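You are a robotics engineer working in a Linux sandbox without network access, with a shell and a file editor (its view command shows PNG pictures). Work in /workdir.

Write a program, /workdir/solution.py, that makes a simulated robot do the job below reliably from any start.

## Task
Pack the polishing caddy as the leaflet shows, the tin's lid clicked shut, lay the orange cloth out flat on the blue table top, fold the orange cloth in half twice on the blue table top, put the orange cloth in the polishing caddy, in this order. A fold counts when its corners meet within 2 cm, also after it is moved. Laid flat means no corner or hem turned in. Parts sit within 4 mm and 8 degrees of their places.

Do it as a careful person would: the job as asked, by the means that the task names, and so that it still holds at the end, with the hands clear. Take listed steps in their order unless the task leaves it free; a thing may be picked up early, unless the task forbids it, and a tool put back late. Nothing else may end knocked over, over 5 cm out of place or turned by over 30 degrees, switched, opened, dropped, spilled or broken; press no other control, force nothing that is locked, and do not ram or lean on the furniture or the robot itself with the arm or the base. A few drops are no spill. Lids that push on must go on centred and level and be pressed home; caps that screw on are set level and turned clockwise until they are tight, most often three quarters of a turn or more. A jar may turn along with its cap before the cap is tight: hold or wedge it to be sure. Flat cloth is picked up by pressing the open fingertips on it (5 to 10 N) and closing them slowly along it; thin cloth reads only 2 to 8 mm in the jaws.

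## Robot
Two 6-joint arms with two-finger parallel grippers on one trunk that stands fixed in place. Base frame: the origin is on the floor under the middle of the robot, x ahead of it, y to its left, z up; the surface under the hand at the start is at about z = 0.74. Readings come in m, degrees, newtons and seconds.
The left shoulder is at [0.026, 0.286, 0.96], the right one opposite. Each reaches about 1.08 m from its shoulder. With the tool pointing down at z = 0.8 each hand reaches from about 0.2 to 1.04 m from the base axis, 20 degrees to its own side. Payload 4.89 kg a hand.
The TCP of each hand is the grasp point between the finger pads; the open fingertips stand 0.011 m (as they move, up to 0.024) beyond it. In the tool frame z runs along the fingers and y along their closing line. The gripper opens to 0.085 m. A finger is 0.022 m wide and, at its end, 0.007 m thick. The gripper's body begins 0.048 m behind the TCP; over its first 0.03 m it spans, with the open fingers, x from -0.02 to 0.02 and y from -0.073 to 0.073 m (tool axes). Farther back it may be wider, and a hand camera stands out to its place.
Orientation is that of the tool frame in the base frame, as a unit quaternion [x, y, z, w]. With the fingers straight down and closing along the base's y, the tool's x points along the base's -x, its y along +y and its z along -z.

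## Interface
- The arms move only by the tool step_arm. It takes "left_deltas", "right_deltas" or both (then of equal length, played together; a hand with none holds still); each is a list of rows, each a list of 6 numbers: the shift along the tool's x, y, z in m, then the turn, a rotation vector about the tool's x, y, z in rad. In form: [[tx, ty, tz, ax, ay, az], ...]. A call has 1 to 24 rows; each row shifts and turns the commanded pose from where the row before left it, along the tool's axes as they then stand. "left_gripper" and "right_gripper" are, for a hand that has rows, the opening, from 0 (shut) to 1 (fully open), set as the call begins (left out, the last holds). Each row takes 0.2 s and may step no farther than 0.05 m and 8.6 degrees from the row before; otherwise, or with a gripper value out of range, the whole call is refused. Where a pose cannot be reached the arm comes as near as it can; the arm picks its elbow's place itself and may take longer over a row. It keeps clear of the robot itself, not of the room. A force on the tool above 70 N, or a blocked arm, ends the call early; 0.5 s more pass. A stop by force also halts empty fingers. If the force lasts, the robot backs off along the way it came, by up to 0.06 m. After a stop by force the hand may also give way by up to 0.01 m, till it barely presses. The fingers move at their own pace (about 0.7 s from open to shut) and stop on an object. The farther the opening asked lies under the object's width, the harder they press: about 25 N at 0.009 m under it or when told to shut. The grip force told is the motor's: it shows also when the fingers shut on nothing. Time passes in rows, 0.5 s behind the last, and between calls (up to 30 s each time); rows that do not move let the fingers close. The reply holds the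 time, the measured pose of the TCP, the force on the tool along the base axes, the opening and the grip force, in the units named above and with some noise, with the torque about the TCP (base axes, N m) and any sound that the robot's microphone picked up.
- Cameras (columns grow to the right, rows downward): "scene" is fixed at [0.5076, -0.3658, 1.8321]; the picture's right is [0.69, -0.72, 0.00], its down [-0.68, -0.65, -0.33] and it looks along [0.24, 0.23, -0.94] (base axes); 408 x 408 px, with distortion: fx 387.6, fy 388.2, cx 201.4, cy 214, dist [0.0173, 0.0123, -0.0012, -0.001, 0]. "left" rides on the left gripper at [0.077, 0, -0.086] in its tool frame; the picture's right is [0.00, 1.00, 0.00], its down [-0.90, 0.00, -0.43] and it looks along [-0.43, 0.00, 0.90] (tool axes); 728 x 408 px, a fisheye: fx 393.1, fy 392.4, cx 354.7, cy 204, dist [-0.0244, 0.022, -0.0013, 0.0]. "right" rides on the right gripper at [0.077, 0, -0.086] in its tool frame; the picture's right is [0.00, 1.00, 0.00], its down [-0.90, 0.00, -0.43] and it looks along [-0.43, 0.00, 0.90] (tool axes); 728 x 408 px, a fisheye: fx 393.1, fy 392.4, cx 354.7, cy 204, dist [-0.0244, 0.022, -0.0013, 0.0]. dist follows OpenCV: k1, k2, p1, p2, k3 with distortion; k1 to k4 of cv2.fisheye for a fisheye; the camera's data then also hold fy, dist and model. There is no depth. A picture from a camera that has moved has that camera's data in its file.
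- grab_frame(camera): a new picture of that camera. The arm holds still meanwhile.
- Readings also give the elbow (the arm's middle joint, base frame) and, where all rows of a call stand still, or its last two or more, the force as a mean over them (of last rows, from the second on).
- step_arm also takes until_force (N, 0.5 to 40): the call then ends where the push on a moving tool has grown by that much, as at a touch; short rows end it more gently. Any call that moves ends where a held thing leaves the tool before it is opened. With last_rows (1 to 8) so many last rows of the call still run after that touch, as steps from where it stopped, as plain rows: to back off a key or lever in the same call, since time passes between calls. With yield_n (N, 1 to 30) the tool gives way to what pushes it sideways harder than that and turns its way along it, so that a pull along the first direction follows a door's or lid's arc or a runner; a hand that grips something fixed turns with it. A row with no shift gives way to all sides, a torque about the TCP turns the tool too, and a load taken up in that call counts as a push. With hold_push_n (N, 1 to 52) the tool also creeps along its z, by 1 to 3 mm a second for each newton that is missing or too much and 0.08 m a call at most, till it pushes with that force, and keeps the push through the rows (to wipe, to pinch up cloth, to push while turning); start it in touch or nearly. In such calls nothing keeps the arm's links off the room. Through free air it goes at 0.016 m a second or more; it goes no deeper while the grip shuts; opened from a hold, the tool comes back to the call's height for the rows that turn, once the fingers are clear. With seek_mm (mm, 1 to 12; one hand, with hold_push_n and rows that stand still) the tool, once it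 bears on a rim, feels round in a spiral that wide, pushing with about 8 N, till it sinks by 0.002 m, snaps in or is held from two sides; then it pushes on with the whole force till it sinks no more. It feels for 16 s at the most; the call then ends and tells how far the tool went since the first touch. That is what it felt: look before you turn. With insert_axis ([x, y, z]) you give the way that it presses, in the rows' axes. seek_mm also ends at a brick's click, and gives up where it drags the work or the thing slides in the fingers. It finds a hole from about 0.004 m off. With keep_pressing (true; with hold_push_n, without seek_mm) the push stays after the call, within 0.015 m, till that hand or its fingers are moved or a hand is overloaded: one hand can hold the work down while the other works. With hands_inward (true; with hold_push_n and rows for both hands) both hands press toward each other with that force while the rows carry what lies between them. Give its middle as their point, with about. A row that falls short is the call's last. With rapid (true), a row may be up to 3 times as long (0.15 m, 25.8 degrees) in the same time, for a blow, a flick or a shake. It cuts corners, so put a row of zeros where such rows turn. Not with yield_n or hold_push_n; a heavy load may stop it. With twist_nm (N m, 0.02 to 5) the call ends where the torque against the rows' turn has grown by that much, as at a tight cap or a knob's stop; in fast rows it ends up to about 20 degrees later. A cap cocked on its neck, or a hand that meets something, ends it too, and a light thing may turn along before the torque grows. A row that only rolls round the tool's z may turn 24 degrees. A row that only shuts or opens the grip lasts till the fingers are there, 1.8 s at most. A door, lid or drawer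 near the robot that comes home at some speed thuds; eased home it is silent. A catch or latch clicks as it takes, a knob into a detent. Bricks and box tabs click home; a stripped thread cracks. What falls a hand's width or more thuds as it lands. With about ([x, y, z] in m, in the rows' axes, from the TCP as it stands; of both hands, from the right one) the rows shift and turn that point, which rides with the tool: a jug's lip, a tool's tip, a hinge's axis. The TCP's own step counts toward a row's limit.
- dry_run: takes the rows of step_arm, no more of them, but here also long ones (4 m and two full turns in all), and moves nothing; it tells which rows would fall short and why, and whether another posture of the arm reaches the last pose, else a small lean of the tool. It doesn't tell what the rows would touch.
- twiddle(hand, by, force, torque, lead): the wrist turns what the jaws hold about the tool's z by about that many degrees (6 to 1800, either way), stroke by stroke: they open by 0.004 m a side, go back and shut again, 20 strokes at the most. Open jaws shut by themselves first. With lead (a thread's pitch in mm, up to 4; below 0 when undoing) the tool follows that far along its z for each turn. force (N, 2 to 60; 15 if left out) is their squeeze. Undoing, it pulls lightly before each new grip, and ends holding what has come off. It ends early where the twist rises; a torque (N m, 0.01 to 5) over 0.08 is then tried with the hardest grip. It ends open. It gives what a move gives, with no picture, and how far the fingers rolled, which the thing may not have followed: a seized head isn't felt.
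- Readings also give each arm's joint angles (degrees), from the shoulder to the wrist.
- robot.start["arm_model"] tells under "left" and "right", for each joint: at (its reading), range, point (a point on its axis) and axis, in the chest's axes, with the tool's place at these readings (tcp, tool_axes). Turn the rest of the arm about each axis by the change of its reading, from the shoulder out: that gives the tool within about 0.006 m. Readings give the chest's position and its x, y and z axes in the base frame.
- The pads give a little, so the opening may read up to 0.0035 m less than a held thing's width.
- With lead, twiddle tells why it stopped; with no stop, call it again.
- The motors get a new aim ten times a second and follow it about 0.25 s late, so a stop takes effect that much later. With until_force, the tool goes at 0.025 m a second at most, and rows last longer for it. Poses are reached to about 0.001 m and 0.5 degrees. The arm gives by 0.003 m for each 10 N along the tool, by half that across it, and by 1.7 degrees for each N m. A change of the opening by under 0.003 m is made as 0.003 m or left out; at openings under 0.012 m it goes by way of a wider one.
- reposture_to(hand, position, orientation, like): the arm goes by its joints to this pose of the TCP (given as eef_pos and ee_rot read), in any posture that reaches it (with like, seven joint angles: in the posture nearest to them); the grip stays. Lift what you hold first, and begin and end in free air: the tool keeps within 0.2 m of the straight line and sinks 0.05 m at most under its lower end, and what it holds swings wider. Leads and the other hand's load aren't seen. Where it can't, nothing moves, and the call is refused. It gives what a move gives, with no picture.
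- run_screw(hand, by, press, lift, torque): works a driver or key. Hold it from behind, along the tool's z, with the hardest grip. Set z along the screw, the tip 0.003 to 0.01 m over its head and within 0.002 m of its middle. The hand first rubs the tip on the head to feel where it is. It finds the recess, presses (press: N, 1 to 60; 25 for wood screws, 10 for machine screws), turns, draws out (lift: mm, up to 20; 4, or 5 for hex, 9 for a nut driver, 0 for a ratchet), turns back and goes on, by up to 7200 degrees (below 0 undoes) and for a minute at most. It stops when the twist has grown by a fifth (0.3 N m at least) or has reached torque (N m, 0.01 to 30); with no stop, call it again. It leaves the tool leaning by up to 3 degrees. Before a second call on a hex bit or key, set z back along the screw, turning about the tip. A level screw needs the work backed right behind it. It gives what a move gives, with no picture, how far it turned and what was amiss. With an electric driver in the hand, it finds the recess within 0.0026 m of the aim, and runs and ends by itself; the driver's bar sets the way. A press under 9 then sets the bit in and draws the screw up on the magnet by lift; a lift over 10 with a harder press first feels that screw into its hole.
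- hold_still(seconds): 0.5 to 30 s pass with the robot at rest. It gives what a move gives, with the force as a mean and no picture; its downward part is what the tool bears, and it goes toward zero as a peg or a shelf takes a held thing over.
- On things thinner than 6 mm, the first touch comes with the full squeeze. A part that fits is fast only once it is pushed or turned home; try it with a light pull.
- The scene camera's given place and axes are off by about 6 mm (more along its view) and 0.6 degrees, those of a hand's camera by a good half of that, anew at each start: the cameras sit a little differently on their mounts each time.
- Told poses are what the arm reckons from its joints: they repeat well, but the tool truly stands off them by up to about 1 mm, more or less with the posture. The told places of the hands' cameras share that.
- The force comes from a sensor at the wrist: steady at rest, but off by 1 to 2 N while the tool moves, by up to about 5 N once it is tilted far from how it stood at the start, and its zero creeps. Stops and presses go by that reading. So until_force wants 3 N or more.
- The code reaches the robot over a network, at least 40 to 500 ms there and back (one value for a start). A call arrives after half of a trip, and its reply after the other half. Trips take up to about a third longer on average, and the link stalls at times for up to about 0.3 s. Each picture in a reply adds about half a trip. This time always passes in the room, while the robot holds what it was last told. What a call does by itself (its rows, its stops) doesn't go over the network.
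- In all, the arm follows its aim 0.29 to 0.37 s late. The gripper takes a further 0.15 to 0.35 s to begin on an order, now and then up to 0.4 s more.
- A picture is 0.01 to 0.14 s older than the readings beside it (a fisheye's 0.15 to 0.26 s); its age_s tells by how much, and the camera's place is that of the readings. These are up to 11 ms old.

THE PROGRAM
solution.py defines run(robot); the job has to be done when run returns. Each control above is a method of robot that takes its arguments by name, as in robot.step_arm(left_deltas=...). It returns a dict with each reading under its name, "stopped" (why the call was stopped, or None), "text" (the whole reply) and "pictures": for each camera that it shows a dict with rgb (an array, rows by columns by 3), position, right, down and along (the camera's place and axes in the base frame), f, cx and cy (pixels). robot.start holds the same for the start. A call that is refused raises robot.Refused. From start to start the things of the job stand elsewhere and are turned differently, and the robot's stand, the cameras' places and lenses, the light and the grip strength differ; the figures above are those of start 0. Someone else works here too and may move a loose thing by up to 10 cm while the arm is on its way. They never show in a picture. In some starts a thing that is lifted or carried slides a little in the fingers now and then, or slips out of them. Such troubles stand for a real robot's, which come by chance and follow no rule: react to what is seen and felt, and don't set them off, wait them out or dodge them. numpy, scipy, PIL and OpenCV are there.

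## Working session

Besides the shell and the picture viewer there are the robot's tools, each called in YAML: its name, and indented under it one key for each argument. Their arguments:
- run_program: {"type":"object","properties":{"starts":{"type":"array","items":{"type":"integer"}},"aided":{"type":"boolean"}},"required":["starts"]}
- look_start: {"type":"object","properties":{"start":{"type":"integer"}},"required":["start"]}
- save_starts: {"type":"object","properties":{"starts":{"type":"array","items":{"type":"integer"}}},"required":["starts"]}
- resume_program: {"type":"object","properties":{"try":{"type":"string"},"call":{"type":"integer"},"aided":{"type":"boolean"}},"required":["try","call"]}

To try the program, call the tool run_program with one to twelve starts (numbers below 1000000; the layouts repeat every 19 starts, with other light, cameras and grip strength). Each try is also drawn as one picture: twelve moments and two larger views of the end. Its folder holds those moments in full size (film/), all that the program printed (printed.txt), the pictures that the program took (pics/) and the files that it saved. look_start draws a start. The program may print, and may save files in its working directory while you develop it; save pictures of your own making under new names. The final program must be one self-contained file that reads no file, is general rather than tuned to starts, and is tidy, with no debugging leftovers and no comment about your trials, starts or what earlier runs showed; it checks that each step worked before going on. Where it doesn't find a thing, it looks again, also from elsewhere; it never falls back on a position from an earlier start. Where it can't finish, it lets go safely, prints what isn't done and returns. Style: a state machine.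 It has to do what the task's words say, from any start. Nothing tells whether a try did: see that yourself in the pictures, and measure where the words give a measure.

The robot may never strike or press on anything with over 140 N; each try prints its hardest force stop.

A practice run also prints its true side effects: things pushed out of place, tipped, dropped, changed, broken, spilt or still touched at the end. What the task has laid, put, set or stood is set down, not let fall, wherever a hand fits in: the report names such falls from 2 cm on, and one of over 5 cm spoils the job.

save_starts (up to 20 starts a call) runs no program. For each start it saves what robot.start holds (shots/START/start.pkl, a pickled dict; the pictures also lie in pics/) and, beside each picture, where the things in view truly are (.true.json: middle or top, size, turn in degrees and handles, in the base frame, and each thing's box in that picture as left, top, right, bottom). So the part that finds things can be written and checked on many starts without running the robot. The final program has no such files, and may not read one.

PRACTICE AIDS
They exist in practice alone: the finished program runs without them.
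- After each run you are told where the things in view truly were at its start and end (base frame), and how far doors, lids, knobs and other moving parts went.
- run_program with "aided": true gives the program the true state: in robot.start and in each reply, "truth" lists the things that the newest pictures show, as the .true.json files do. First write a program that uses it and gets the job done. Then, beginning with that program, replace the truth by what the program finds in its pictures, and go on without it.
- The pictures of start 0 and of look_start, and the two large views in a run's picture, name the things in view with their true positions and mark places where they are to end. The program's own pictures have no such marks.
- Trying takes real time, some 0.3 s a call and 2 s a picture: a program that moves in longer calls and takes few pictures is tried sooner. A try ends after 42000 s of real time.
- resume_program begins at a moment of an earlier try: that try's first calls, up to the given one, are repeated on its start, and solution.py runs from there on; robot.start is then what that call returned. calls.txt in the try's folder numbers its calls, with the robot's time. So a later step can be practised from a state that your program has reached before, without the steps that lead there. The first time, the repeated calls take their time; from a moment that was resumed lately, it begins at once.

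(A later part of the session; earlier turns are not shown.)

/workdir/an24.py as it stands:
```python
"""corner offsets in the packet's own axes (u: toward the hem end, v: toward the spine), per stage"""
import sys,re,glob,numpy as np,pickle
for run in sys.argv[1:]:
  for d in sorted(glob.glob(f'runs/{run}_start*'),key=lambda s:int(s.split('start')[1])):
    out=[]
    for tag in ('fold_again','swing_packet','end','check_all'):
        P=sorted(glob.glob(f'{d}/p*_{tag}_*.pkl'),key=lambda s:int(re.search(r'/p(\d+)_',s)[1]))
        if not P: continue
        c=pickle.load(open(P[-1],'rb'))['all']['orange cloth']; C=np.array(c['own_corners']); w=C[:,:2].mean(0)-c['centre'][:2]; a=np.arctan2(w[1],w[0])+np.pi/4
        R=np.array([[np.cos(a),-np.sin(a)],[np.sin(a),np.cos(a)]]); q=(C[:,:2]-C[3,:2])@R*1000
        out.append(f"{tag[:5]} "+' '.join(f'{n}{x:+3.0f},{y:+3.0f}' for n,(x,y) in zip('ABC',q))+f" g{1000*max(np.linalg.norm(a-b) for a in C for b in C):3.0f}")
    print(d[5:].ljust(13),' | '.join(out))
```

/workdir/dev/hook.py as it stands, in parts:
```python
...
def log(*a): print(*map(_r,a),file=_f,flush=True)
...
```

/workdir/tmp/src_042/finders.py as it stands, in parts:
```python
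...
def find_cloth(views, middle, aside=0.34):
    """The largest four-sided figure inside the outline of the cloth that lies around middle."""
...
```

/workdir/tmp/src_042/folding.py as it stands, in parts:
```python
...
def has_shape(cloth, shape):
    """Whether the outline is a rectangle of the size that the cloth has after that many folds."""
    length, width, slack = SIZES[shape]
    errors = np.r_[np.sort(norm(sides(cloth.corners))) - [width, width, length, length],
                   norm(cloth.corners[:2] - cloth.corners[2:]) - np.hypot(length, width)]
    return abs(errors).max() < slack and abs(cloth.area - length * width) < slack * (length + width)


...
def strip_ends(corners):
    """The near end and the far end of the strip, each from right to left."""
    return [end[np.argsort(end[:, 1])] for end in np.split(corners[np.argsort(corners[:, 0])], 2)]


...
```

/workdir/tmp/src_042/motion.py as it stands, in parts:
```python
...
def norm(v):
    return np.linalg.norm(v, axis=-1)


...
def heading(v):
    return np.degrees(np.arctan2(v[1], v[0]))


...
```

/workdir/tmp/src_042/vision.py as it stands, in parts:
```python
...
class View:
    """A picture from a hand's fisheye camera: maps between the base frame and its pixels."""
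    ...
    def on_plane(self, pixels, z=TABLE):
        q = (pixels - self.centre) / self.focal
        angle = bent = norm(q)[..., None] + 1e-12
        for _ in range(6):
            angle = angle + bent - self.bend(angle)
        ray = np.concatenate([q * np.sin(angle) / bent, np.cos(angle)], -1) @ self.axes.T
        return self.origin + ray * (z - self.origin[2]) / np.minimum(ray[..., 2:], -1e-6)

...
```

View /workdir/tmp/m.png

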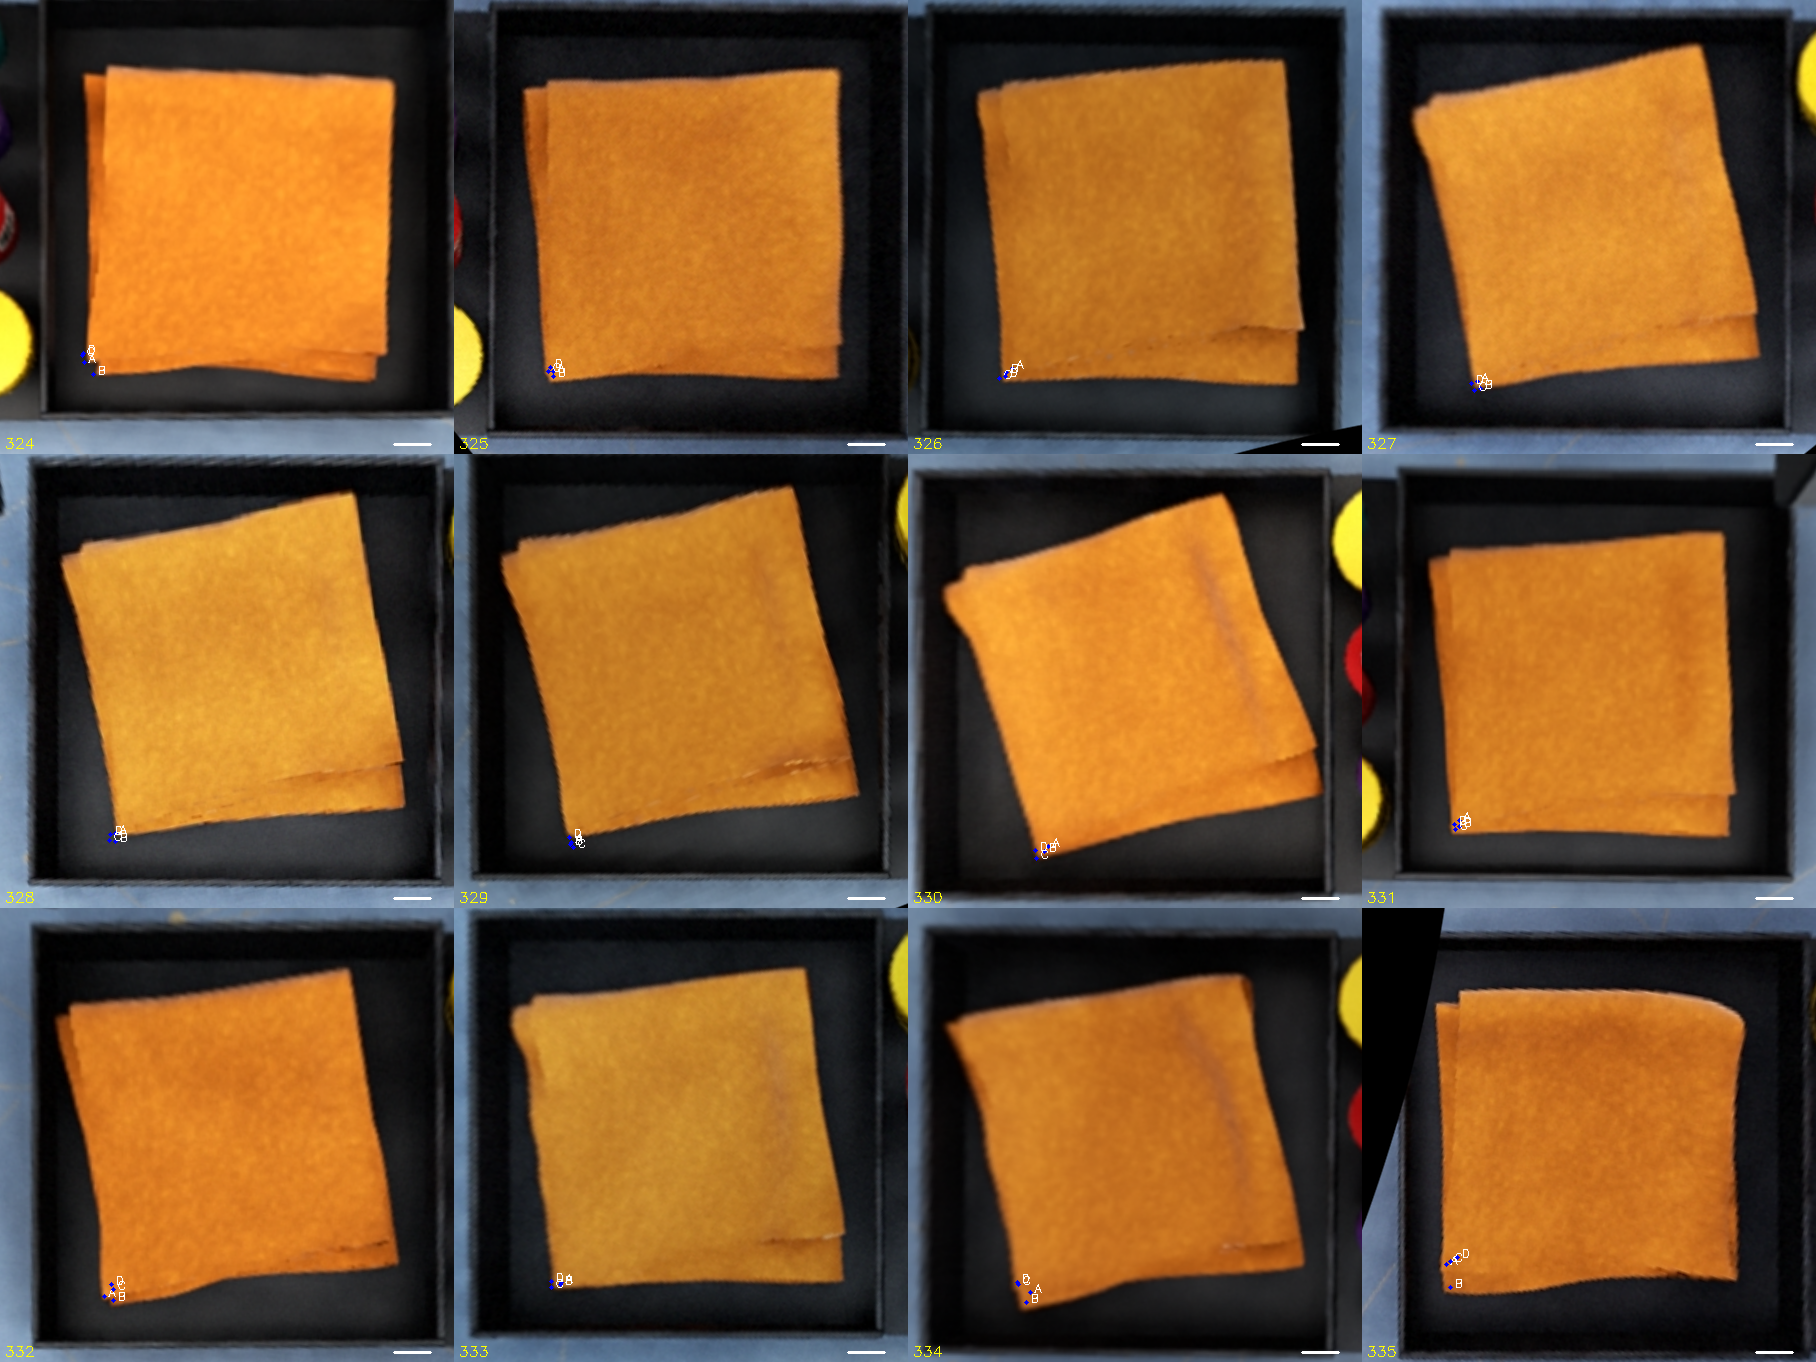

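```bash
cd /workdir && cp tmp/m.png tmp/end42.png && cat tmp/lay41.py && python3 tmp/ovu.py 042 tmp/chk42.py -3 && cp tmp/m.png tmp/f2_42.png; ls runs/042_start326/pics | tail -16
```

```text
import sys,glob,re; sys.path.insert(0,'/workdir/tmp')
from ov2 import *
run=sys.argv[1]; rows=[]
for s in sys.argv[2:]:
    L=open(f'/workdir/runs/{run}_start{s}/log.txt').read(); T=re.findall(r'TRIAL (\d) (\{.*\})',L); g=re.findall(r'SNAP (?:laid\d|end) .*top ([\d.]+) gap (\d+)',L); b=re.findall(r'BEFORE.*gap (\d+)',L)
    print(s,'before',b,g,L.count('stopped; going'))
    ims=[]
    for n,t in T:
        p=glob.glob(f'/workdir/runs/{run}_start{s}/p*_laid{n}_l.pkl')[0]
        ims.append(rect(p,s+' '+re.sub("[{}': ]",'',t),px=.0008))
    ims.append(rect(glob.glob(f'/workdir/runs/{run}_start{s}/p*_end_r.pkl')[0],'end',px=.0008))
    rows.append(np.hstack(ims))
cv2.imwrite('/workdir/tmp/m.png',np.vstack(rows))
208_right.json
208_right.png
210_left.json
210_left.png
232_left.json
232_left.png
246_left.json
246_left.png
267_left.json
267_left.png
280_left.json
280_left.png
296_left.json
296_left.png
308_right.json
308_right.png
```

View /workdir/tmp/f2_42.png

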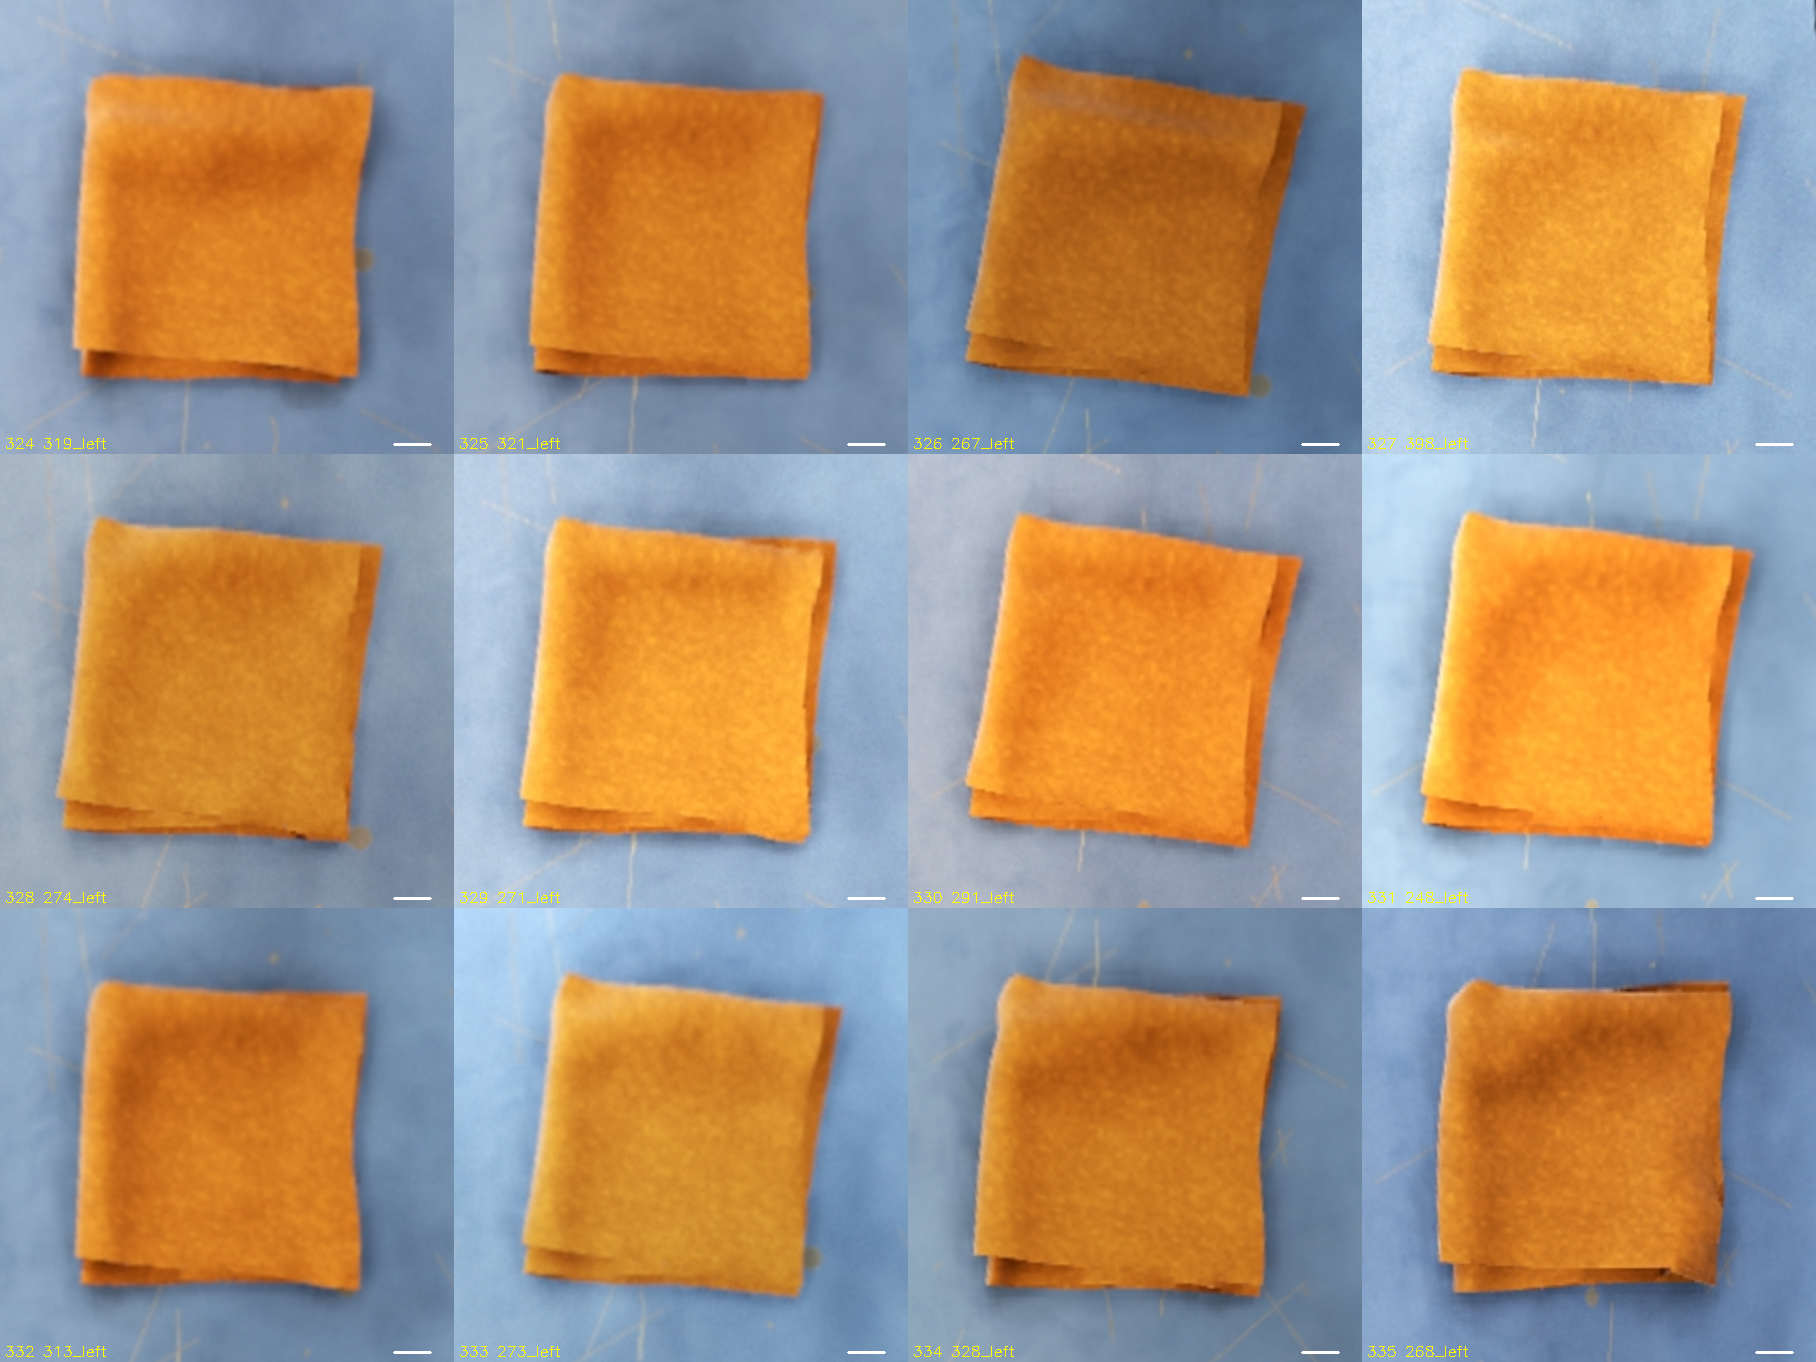

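```bash
cd /workdir && cat > tmp/drag.py <<'EOF'
import sys,glob,json,cv2,numpy as np,types,re
S=types.ModuleType('S'); exec(''.join(open(f'/workdir/src/{f}.py').read() for f in 'motion pack vision finders scene folding'.split()),S.__dict__)
def load(p):
    d=json.load(open(p[:-4]+'.json')); d['rgb']=cv2.imread(p)[...,::-1]; return S.View(d)
for d in sorted(glob.glob(f'/workdir/runs/{sys.argv[1]}_start*')):
    P=[p for p in sorted(glob.glob(d+'/pics/*left.png'))][-7:-1]; K=[]
    for p in P:
        v=load(p); k=S.find_cloth([v],v.on_plane(np.array([[354.,150.]]),.74)[0])
        K.append(k)
    i=max(i for i,k in enumerate(K) if k and S.has_shape(k,S.STRIP))
    near,far=S.strip_ends(K[i].exact); n2,f2=S.strip_ends(K[i+1].exact); mm=lambda v:np.round(v*1000).astype(int).tolist()
    print(d[-3:],'len R/L',mm(far[:,0]-near[:,0]),'far skew',mm(far[1,0]-far[0,0]),'near skew',mm(near[1,0]-near[0,0]),'askew %.1f'%S.heading((far-near).sum(0)),'width',mm(near[1,1]-near[0,1]),mm(far[1,1]-far[0,1]),'| far moved R',mm((f2-far)[0,:2]),'L',mm((f2-far)[1,:2]),'| crease from old far',mm(far[:,0]-n2[:,0]),'packet',mm(f2[:,0]-n2[:,0]), 'near x',mm(near[:,0]))
EOF
python3 tmp/drag.py 042; python3 tmp/drag.py 038; cat dev/e17.py | head -60
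```

```text
324 len R/L [302, 312] far skew 14 near skew 4 askew -0.3 width 155 166 | far moved R [5, 1] L [2, -3] | crease from old far [152, 156] packet [157, 159] near x [447, 450]
325 len R/L [304, 315] far skew 13 near skew 1 askew -0.4 width 153 160 | far moved R [8, -1] L [4, -3] | crease from old far [149, 148] packet [157, 152] near x [300, 301]
326 len R/L [310, 327] far skew 16 near skew -1 askew -1.2 width 159 167 | far moved R [-3, -4] L [13, -10] | crease from old far [162, 148] packet [159, 161] near x [346, 345]
327 len R/L [309, 321] far skew 10 near skew -1 askew -0.0 width 156 163 | far moved R [0, -3] L [7, -7] | crease from old far [159, 152] packet [159, 160] near x [287, 286]
328 len R/L [313, 329] far skew 12 near skew -3 askew -0.5 width 161 169 | far moved R [-4, -1] L [3, -5] | crease from old far [167, 160] packet [163, 163] near x [339, 336]
329 len R/L [319, 328] far skew 11 near skew 2 askew -0.3 width 159 167 | far moved R [-3, -4] L [3, -3] | crease from old far [165, 157] packet [162, 161] near x [294, 296]
330 len R/L [308, 325] far skew 13 near skew -5 askew -0.4 width 158 165 | far moved R [-3, -4] L [12, -10] | crease from old far [164, 148] packet [161, 160] near x [494, 489]
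331 len R/L [318, 332] far skew 15 near skew 1 askew -0.9 width 163 167 | far moved R [-2, -3] L [6, -6] | crease from old far [165, 156] packet [164, 163] near x [486, 487]
332 len R/L [311, 317] far skew 12 near skew 6 askew -0.3 width 154 163 | far moved R [8, -3] L [0, -2] | crease from old far [151, 153] packet [160, 154] near x [346, 352]
333 len R/L [303, 319] far skew 13 near skew -3 askew -0.9 width 155 163 | far moved R [1, -2] L [9, -4] | crease from old far [156, 147] packet [157, 156] near x [443, 440]
334 len R/L [312, 326] far skew 11 near skew -4 askew -0.3 width 159 166 | far moved R [2, -5] L [1, -5] | crease from old far [159, 153] packet [160, 154] near x [493, 489]
335 len R/L [313, 329] far skew 14 near skew -1 askew -0.5 width 160 168 | far moved R [5, 1] L [1, 0] | crease from old far [145, 156] packet [150, 156] near x [394, 393]
312 len R/L [305, 317] far skew 12 near skew -1 askew -0.2 width 154 163 | far moved R [2, -4] L [11, -5] | crease from old far [155, 148] packet [157, 159] near x [499, 498]
313 len R/L [309, 326] far skew 14 near skew -3 askew -0.5 width 159 167 | far moved R [4, 1] L [-1, -2] | crease from old far [137, 152] packet [142, 151] near x [342, 339]
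314 len R/L [314, 326] far skew 11 near skew -2 askew -0.4 width 159 166 | far moved R [6, -3] L [0, 0] | crease from old far [158, 155] packet [163, 155] near x [441, 440]
315 len R/L [305, 321] far skew 9 near skew -7 askew -0.3 width 157 163 | far moved R [14, 1] L [1, -1] | crease from old far [146, 148] packet [159, 149] near x [495, 488]
316 len R/L [311, 317] far skew 12 near skew 6 askew 0.4 width 157 167 | far moved R [1, -5] L [2, -7] | crease from old far [157, 154] packet [158, 155] near x [391, 397]
317 len R/L [312, 324] far skew 12 near skew 0 askew -0.1 width 158 165 | far moved R [2, -6] L [0, 0] | crease from old far [160, 158] packet [162, 158] near x [442, 442]
318 len R/L [314, 325] far skew 11 near skew 0 askew -0.7 width 158 166 | far moved R [-1, -3] L [12, -8] | crease from old far [162, 149] packet [161, 161] near x [441, 441]
319 len R/L [308, 319] far skew 13 near skew 2 askew -0.6 width 157 162 | far moved R [11, -4] L [5, -2] | crease from old far [148, 143] packet [158, 149] near x [397, 399]
320 len R/L [308, 324] far skew 13 near skew -3 askew -0.5 width 156 166 | far moved R [6, 1] L [4, 0] | crease from old far [144, 151] packet [150, 155] near x [443, 440]
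321 len R/L [308, 313] far skew 14 near skew 9 askew -0.5 width 154 165 | far moved R [-3, -5] L [13, -9] | crease from old far [161, 151] packet [158, 163] near x [391, 399]
322 len R/L [303, 315] far skew 13 near skew 1 askew -0.6 width 153 160 | far moved R [8, -3] L [5, -1] | crease from old far [143, 149] packet [151, 153] near x [398, 399]
323 len R/L [302, 316] far skew 9 near skew -5 askew -0.3 width 153 161 | far moved R [5, -3] L [5, -5] | crease from old far [154, 143] packet [159, 148] near x [494, 488]

# ---- cloth-only experiment
V={}
def dump(J,name):
    S=J.scene
    pickle.dump(dict(edge=S.edge,caddy=S.caddy,cloth=tuple(S.cloth),leaflet=S.leaflet,cameras=J.cameras,shape=J.shape,open_corner=J.open_corner,aim=J.arms.aim,state=name,calls=J.robot.calls),open(f'state_{name}_{J.robot.calls}.pkl','wb'))
def clear(J):
    A=J.arms; T=J.robot.T; P=sorted([np.array(T[n]['centre']) for n in PARTS if n in T],key=lambda p:-p[1]); lim=0.55
    for p in P:
        if p[0]>J.scene.edge+0.46 or p[1]>lim or A.reach['left'].spare(pose_at(at(p-Y*0.05,0.88)))<0.005: continue
        a=pose_at(at(p-Y*0.05,TABLE+0.006),90,back=TIP); b=shifted(a,Y*(lim+0.02-p[1])); b[0]=min(b[0],0.85)
        A.move(*[{'left':w} for w in (shifted(a,Z*0.11),a,b,shifted(b,Z*0.11))],grip=0.018,step=0.035)
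    J.scene.parts={}; J.scene.packed=list(PARTS); J.scene.place_caddy(Fit(at(J.scene.caddy,TABLE),turn(J.scene.caddy[2]),1,99))
def page_turn(edge, near, far, last_tilt):
    along, waypoints = unit((far - near).sum(0)), [{} for _ in range(25)]
    across = np.cross(Z, along)
    for hand, side, corner, goal in zip(("right", "left"), (1, -1), near, far):
        start = np.array([edge - OFF_EDGE, corner[1] + side * 0.018, TABLE + 0.008])
        beyond, inset = (start - goal) @ along + CLOTH + 0.0095 + V['lb']*(side<0), (start - corner) @ across - 0.004 * (side > 0)
        end = at(goal - along * beyond + across * inset, TABLE + 0.014)
        for waypoint, t in zip(waypoints, np.linspace(0, 1, len(waypoints))):
            bearing = side * (BEARING + (180 - 2 * BEARING) * t)
            share = 0.25 * (1 - np.cos(np.pi * t)) + 0.5 * t
            if V['H'] is None: h=0.1 * (share / 0.36) ** 0.8 * abs((1 - share) / 0.64) ** 1.45
            else:
                if t>0.5:
                    q=(t-0.5)*np.pi; share=0.5+0.5*np.sin(q)**(2/V['p']); h=V['H']*abs(np.cos(q))**(2/V['p'])
                else: h=V['H']*(2*share)**0.85
            tip = start + (end - start) * share + Z * h
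            waypoint[hand] = slanted(tip, bearing, TILT + (last_tilt - TILT) * t, bearing + 90 - side * 180 * t)
    return waypoints
def snap(J,tag,*cams):
    spy=J.robot; old=spy.state; spy.state=tag; J.arms.rest()
    for c in cams: spy.grab_frame(c)
    spy.cloth('   SNAP '+tag); spy.state=old
def side_views(J,tag,point):
    J.hop({'left':overlook(point+Y*0.05,0.22,-90,45),'right':overlook(point-Y*0.05,0.22,90,45)}); snap(J,tag,'left','right')
def fold_again(J):
    dump(J,'fold_again'); spy=J.robot; spy.state='fold_again'; log('== fold_again call',spy.calls)
    arms, edge, (near, far) = J.arms, J.scene.edge, strip_ends(J.scene.cloth.exact); log('ends',mm(near[:,:2]),mm(far[:,:2]))
    tilt = J.roomiest((50, 45, 40), lambda tilt: page_turn(edge, near, far, tilt)[::2], 0.018)
    first, *rest = page_turn(edge, near, far, tilt)
    J.clamp_overhang(first, 0.066, 0.045)
    for k in range(0,24,6):
        arms.go(*rest[k:k+6], angle=8.5); snap(J,f'turn{k+6}','left','right') if k in(6,12,18) else 0
    J.unclamp(HANDS, 0.018)
    arms.go({h: shifted(arms.aim[h], -pointing(arms.aim[h]) * 0.042) for h in HANDS}, step=0.012)
    arms.nudge(HANDS, Z * 0.09)
    side_views(J,'side2',far.mean(0)-X*0.08)
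    J.shape, J.open_corner = PACKET, far[0]
    out=J.inspect_cloth(far.mean(0) - X * CLOTH / 4, 0.34, 90); spy.cloth('   FOLD2'); return out
def lay_path(self, clamp, angle, first_tilt, last_tilt):
    way = turn(angle) @ clamp.diagonal
    end = on_caddy(self.scene.caddy, [0, TRAY, TABLE]) + turn(angle) @ flat(clamp.tip - clamp.middle) + way * 0.006
    return [dangling(clamp, end + way * ahead + Z * height, angle, 15 * share, last_tilt + (first_tilt - last_tilt) * share)
            for share, ahead, height in lay_curve(clamp.length, V['drag'], V.get('rest',0.022), 15) + [(0.0, -self.bite - 0.014, 0.034)]]
def take_packet(J):
    dump(J,'take_packet'); spy=J.robot; spy.state='take_packet'; log('== take_packet call',spy.calls); spy.cloth('   BEFORE')
    arms, corner = J.arms, J.open_corner
    diagonal = unit(J.scene.cloth.corners.mean(0) - corner)
```

```bash
cd /workdir && python3 tmp/lay41.py 041 111 73 92 168 && cat tmp/ov2.py
```

```text
111 before ['9'] [('0.787', '14'), ('0.786', '14'), ('0.786', '14'), ('0.786', '15'), ('0.785', '14'), ('0.767', '16')] 0
73 before ['9'] [('0.782', '7'), ('0.782', '7'), ('0.783', '7'), ('0.785', '7'), ('0.782', '7'), ('0.763', '14')] 0
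92 before ['9'] [('0.784', '13'), ('0.784', '13'), ('0.784', '13'), ('0.784', '14'), ('0.785', '14'), ('0.767', '8')] 0
168 before ['8'] [('0.788', '8'), ('0.787', '8'), ('0.786', '8'), ('0.786', '8'), ('0.786', '9'), ('0.763', '15')] 0
"""rectified pictures with true own corners: ov2.py TAG[,TAG] RUN START..."""
import sys,glob,re,pickle,cv2,numpy as np,types
S=types.ModuleType('S'); exec(''.join(open(f'/workdir/src/{f}.py').read() for f in 'motion pack vision finders'.split()),S.__dict__)
def load(p):
    d=pickle.load(open(p,'rb')); d['rgb']=cv2.imread(p[:-4]+'.png')[...,::-1]
    return d,S.View(d,d.get('mount',np.zeros(6)),d.get('gains',np.ones(3)))
def rect(p,label,px=.0007,half=.125):
    d,v=load(p); c=d['all']['orange cloth']; m=np.array(c['centre']); g=S.ground(m[0]-half,m[0]+half,m[1]-half,m[1]+half,px,.746)
    im=np.ascontiguousarray((v.sample(v.rgb,g)*255).clip(0,255).astype(np.uint8)[...,::-1]); n=int(2*half/px)-1
    for k,C in zip('ABCD',c['own_corners']):
        q=v.on_plane(v.pixels(np.array([C])),.746)[0]; p=tuple(int(x) for x in (q-g[0,0])[:2]/px); cv2.circle(im,p,2,(255,0,0),-1); cv2.putText(im,k,(p[0]+4,p[1]),0,.4,(255,255,255),1)
    cv2.putText(im,label,(4,n-6),0,.5,(0,255,255),1); return im[:n,:n]
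def sheet(ims,cols=4):
    while len(ims)%cols: ims.append(ims[0]*0)
    cv2.imwrite('/workdir/tmp/m.png',np.vstack([np.hstack(ims[i:i+cols]) for i in range(0,len(ims),cols)]))
if __name__=='__main__':
  ims=[]
  for s in sys.argv[3:]:
    for tag in sys.argv[1].split(','):
      P=sorted(glob.glob(f'/workdir/runs/{sys.argv[2]}_start{s}/p*_{tag}_*.pkl'),key=lambda s:int(re.search(r'/p(\d+)_',s)[1]))
      ims.append(rect(P[-1],f'{s} {tag}'))
  sheet(ims)
```

View /workdir/tmp/m.png

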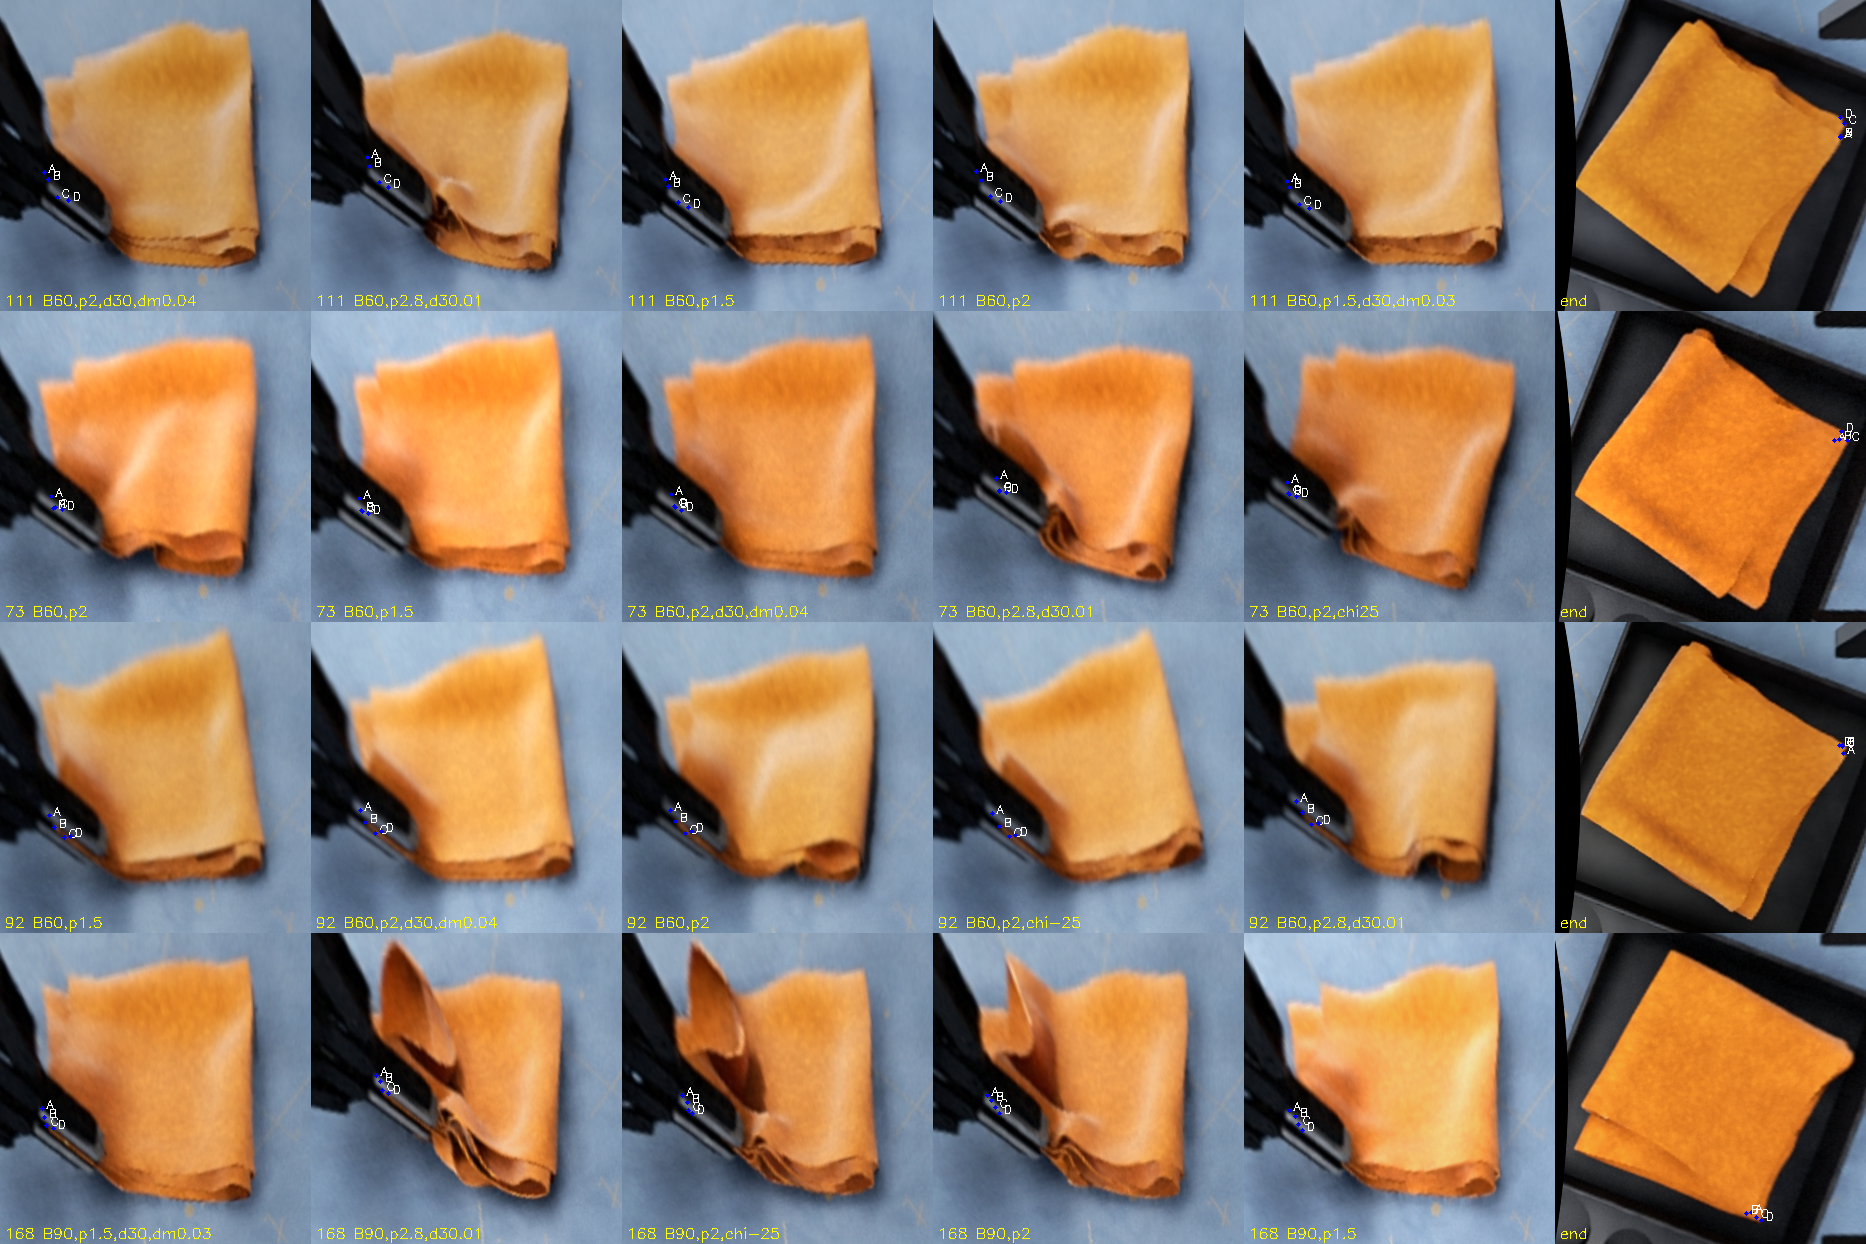

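```bash
cd /workdir && cat > tmp/d36.py <<'EOF'
import glob,pickle,re,numpy as np
for d in sorted(glob.glob('/workdir/runs/036_start*')):
    L=open(d+'/log.txt').read(); var=re.search(r'VAR (.*)',L)[1]; e=re.search(r'ends (\[\[.*?\]\]) (\[\[.*?\]\])',L)
    if not e: continue
    far=np.array(eval(e[2])); out=[]
    P=sorted(glob.glob(d+'/p*_pull_strip_l.pkl'))
    for p in P[-1:]+[glob.glob(d+f'/p*_{t}_l.pkl')[0] for t in ('turn12','turn18','turn24','side2') if glob.glob(d+f'/p*_{t}_l.pkl')]:
        c=pickle.load(open(p,'rb'))['all']['orange cloth']; C=np.array(c['corners'])[:,:2]*1000
        out.append(np.round(C[np.argmin(np.linalg.norm(C-far[1],axis=1))]-far[1]).astype(int).tolist())
    print(d[-4:],var[:70],out)
EOF
python3 tmp/d36.py; cat tmp/mk18.py tmp/t17.py; grep -a -A14 "== fold_again" runs/041_start206/log.txt | cut -c1-220
```

```text
t111 {'H': 0.135, 'p': 2, 'lb': 0.007, 'out': 0.026, 'flip': 0, 'drag': 0.0 [[-3, -10], [-3, -11], [-3, -11], [-4, -10], [-2, -11]]
t130 {'H': 0.135, 'p': 2, 'lb': 0.007, 'out': 0.026, 'flip': 1, 'drag': 0.0 [[0, -8], [3, -10], [4, -10], [3, -10], [3, -8]]
t149 {'H': 0.135, 'p': 2, 'lb': 0.007, 'out': 0.026, 'flip': 1, 'drag': 0.0 [[-2, -5], [-3, -6], [-3, -6], [-7, -3], [14, -14]]
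t168 {'H': 0.135, 'p': 1.4, 'lb': 0.007, 'out': 0.026, 'flip': 0, 'drag': 0 [[-4, -10], [-4, -10], [-4, -10], [-3, -10], [-4, -8]]
t187 {'H': 0.135, 'p': 1.4, 'lb': 0.007, 'out': 0.026, 'flip': 0, 'drag': 0 [[-2, -8], [-2, -8], [-2, -8], [-2, -6], [-2, -6]]
t206 {'H': 0.135, 'p': 1.4, 'lb': 0.007, 'out': 0.026, 'flip': 1, 'drag': 0 [[-4, -8], [-4, -8], [-4, -8], [-5, -6], [-5, -6]]
t225 {'H': 0.135, 'p': 1.4, 'lb': 0.007, 'out': 0.026, 'flip': 1, 'drag': 0 [[-8, -11], [-9, -11], [-9, -11], [-2, -10], [-2, -13]]
rt35 {'H': None, 'p': 0, 'lb': 0.007, 'out': 0.026, 'flip': 0, 'drag': 0.01 [[-4, -7], [-6, -6], [-5, -6], [15, -12], [15, -12]]
rt54 {'H': None, 'p': 0, 'lb': 0.007, 'out': 0.026, 'flip': 1, 'drag': 0.03 [[-5, -6], [-7, -6], [-7, -6], [-6, -4], [-5, -5]]
rt73 {'H': None, 'p': 0, 'lb': 0.007, 'out': 0.026, 'flip': 1, 'drag': 0.01 [[-3, -6], [-3, -6], [-3, -6], [16, -12], [16, -9]]
rt92 {'H': 0.135, 'p': 2, 'lb': 0.007, 'out': 0.026, 'flip': 0, 'drag': 0.0 [[-3, -6], [-3, -7], [-3, -7], [-4, -5], [-4, -5]]
import sys,pickle,glob,numpy as np
S=[16,35,54,73,92,111,130,149,168,187,206,225]
K={round(float(pickle.load(open(f'shots/{s}/start.pkl','rb'))['pictures']['scene']['position'].sum()),4):i for i,s in enumerate(S)}
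CAMS=[{h:{a:pickle.load(open(glob.glob(f'runs/036_start{s}/p1[23]_fold_once_{h[0]}.pkl')[0],'rb'))[a].tolist() for a in('mount','gains')} for h in('left','right')} for s in S]
L=np.round(pickle.load(open('runs/036_start35/state_fold_again_93.pkl','rb'))['leaflet'],3).tolist()
s=''.join(open(f'src/{f}.py').read() for f in 'motion pack vision finders scene packing folding job'.split())
open('solution.py','w').write(s+open('dev/hook.py').read()+open(sys.argv[1]).read()+f'\nKEYS={K}\nCAMS={CAMS}\nLEAFLET={L}\nVARS={sys.argv[2]}\n')
import os,sys; sys.path.insert(0,'/workdir/dev'); EXP=(sys.argv+['e17'])[1]; sys.argv=['x']
src=open('/workdir/dev/sim.py').read().split("if __name__")[0]; exec(src)
os.chdir('/workdir/tmp'); exec(open('/workdir/dev/hook.py').read()); exec(open('/workdir/dev/'+EXP+'.py').read())
tail=open('/workdir/solution.py').read().split('\nKEYS=')[1]; exec('KEYS='+tail)
for n in (73,130,187,206):
    W=World(n); W.trace=[]; W.start['truth']=list(W.T.values())
    _S=Spy.__init__
    def init(s,r,_S=_S): _S(s,r); W.spy=s; 
    Spy.__init__=init
    World.state=property(lambda s:s.spy.state); World.job=property(lambda s:s.spy.job)
    os.chdir('/workdir/tmp'); run(W); print(n,W.t,W.least); os.system("grep -E \"TRIAL|margin|TROUB|plan_lay\" log.txt | grep -v \"\\. margin\""); Spy.__init__=_S
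== fold_again  call 68
   . margin 0.019
#69 t165.0 hop 23 {'right_gripper': 0.89, 'left_gripper': 0.89} l [0.438, 0.3433, 0.9299] F[0.1, -3.9, -1.0] w0.0763 r [0.4365, 0.146, 0.9314] F[0.3, 1.3, 2.9] w0.0763
  c own [[437, 166, 724], [442, 166, 735], [756, 172, 746], [744, 165, 751]] open 0.51 top 0.756 gap 319
#70 t167.7 hop 8 {} l [0.4382, 0.3433, 0.7489] F[0.3, -4.2, -1.2] w0.0763 r [0.437, 0.146, 0.75] F[0.3, 1.4, 3.3] w0.0763
  c own [[437, 166, 724], [442, 166, 735], [756, 172, 746], [744, 165, 751]] open 0.51 top 0.756 gap 319
#71 t169.8 clamp_overhang 5 {} l [0.443, 0.2931, 0.7488] F[0.3, -3.5, -1.4] w0.0763 r [0.4417, 0.1956, 0.7503] F[0.3, 1.1, 2.9] w0.0763
  c own [[437, 169, 724], [442, 167, 735], [756, 172, 746], [744, 165, 751]] open 0.51 top 0.756 gap 319
#72 t171.8 clamp_overhang 5 {} l [0.443, 0.2934, 0.787] F[-0.2, -3.6, -1.8] w0.0763 r [0.4417, 0.1955, 0.7889] F[0.3, 1.7, 2.5] w0.0763
  c own [[435, 172, 763], [444, 172, 765], [756, 172, 746], [744, 165, 751]] open 0.51 top 0.765 gap 321
#73 t173.8 clamp_overhang 1 {'right_gripper': 0.49, 'left_gripper': 0.49} l [0.442, 0.3093, 0.7782] F[-0.1, -4.3, -1.6] w0.0423 r [0.4405, 0.1797, 0.7798] F[0.4, 1.6, 2.8] w0.0423
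  c own [[436, 183, 764], [445, 182, 769], [756, 172, 746], [744, 165, 751]] open 0.51 top 0.769 gap 320
#74 t175.7 clamp_overhang 1 {'right_gripper': 0.31, 'left_gripper': 0.31} l [0.4413, 0.3158, 0.7726] F[-0.4, -4.0, -0.9] w0.0262 r [0.4399, 0.1735, 0.7742] F[0.5, 2.2, 2.7] w0.0262
  c own [[435, 183, 764], [446, 181, 769], [756, 172, 746], [744, 165, 751]] open 0.51 top 0.769 gap 321
#75 t177.6 clamp_overhang 1 {'right_gripper': 0.15, 'left_gripper': 0.15} l [0.4406, 0.3196, 0.7676] F[-0.4, -4.3, -1.2] w0.0133 r [0.4391, 0.1695, 0.7691] F[0.0, 2.1, 2.7] w0.0133
```

```bash
cd /workdir && python3 an24.py 036; ls runs/036_start168 | grep "^p.*pkl" | tr '\n' ' '; python3 tmp/ov2.py fold_again 036 168 187 206 225 92 111 130 149
```

```text
036_start16   
036_start35   fold_ A -6, -3 B -6, -8 C +2, -8 g 11 | swing A -6, -4 B -5, -8 C +2, -8 g 12 | end A -1, -1 B +4, -2 C +8, -5 g 11
036_start54   fold_ A+12, -6 B+11,-13 C +3, -8 g 17 | swing A+12, -6 B+12,-12 C +3, -8 g 18 | end A -2,-25 B +6,-21 C +1, -8 g 28
036_start73   fold_ A -4, +1 B -4, -4 C +3, -6 g 10 | swing A -4, +0 B -3, -4 C +2, -6 g 11 | end A -8,-15 B -0, -9 C +3,-11 g 17
036_start92   fold_ A +7, -5 B -1,-11 C +4, -9 g 16 | swing A-26,-29 B -7,-15 C +3, -6 g 41 | end A-23,-26 B-13, -9 C +0, -3 g 35
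036_start111  fold_ A-10,-12 B-107,+113 C+27,+44 g158 | swing A -5,-13 B-102,+116 C+28,+43 g162
036_start130  fold_ A -1, +4 B -1, +6 C +1, -9 g 19 | swing A +8, +3 B+12, +2 C -0, -8 g 23 | end A +2,-10 B -3,-19 C +3, -1 g 22
036_start149  fold_ A+19, -8 B +7,-10 C +3, -7 g 21 | swing A+23, -4 B+13, -7 C +1, -7 g 27 | end A-187,-204 B-168,-207 C+12,+38 g313
036_start168  fold_ A +6, -4 B +7, -8 C +1, -9 g 12 | swing A+11, -3 B+21, -0 C +1, -8 g 22 | end A -4, -6 B +6, -6 C-10, -8 g 16
036_start187  fold_ A +4, -3 B +5,-10 C +3, -8 g 13 | swing A+10, -4 B+25, -3 C +4, -7 g 26 | end A +2, -5 B+19, -2 C +1, -4 g 19
036_start206  fold_ A +4, -6 B +2,-11 C +3,-11 g 12 | swing A+15, -5 B+21, -3 C +2, -9 g 22 | end A -4,-39 B +0,-37 C +5, -8 g 39
036_start225  fold_ A +5, -2 B-20,+25 C+18,+36 g 44 | swing A+11, +6 B-19,+11 C+21,+28 g 47 | end A +0,-19 B-27,+15 C-36,-11 g 44
p00_survey_l.pkl p01_survey_r.pkl p02_survey_l.pkl p03_survey_r.pkl p04_survey_l.pkl p05_survey_r.pkl p06_survey_l.pkl p07_survey_r.pkl p08_survey_l.pkl p09_survey_r.pkl p10_inspect_cloth_l.pkl p11_spread_l.pkl p12_fold_once_r.pkl p13_fold_once_l.pkl p14_fold_once_l.pkl p15_pull_strip_l.pkl p16_turn12_l.pkl p17_turn12_r.pkl p18_turn18_l.pkl p19_turn18_r.pkl p20_turn24_l.pkl p21_turn24_r.pkl p22_side2_l.pkl p23_side2_r.pkl p24_fold_again_l.pkl p25_swing_packet_l.pkl p26_hang_l.pkl p27_carry_packet_l.pkl p28_lay0_l.pkl p29_lay3_l.pkl p30_lay6_l.pkl p31_lay9_l.pkl p32_lay12_l.pkl p33_lay15_l.pkl p34_layout_l.pkl p35_end_r.pkl 
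```

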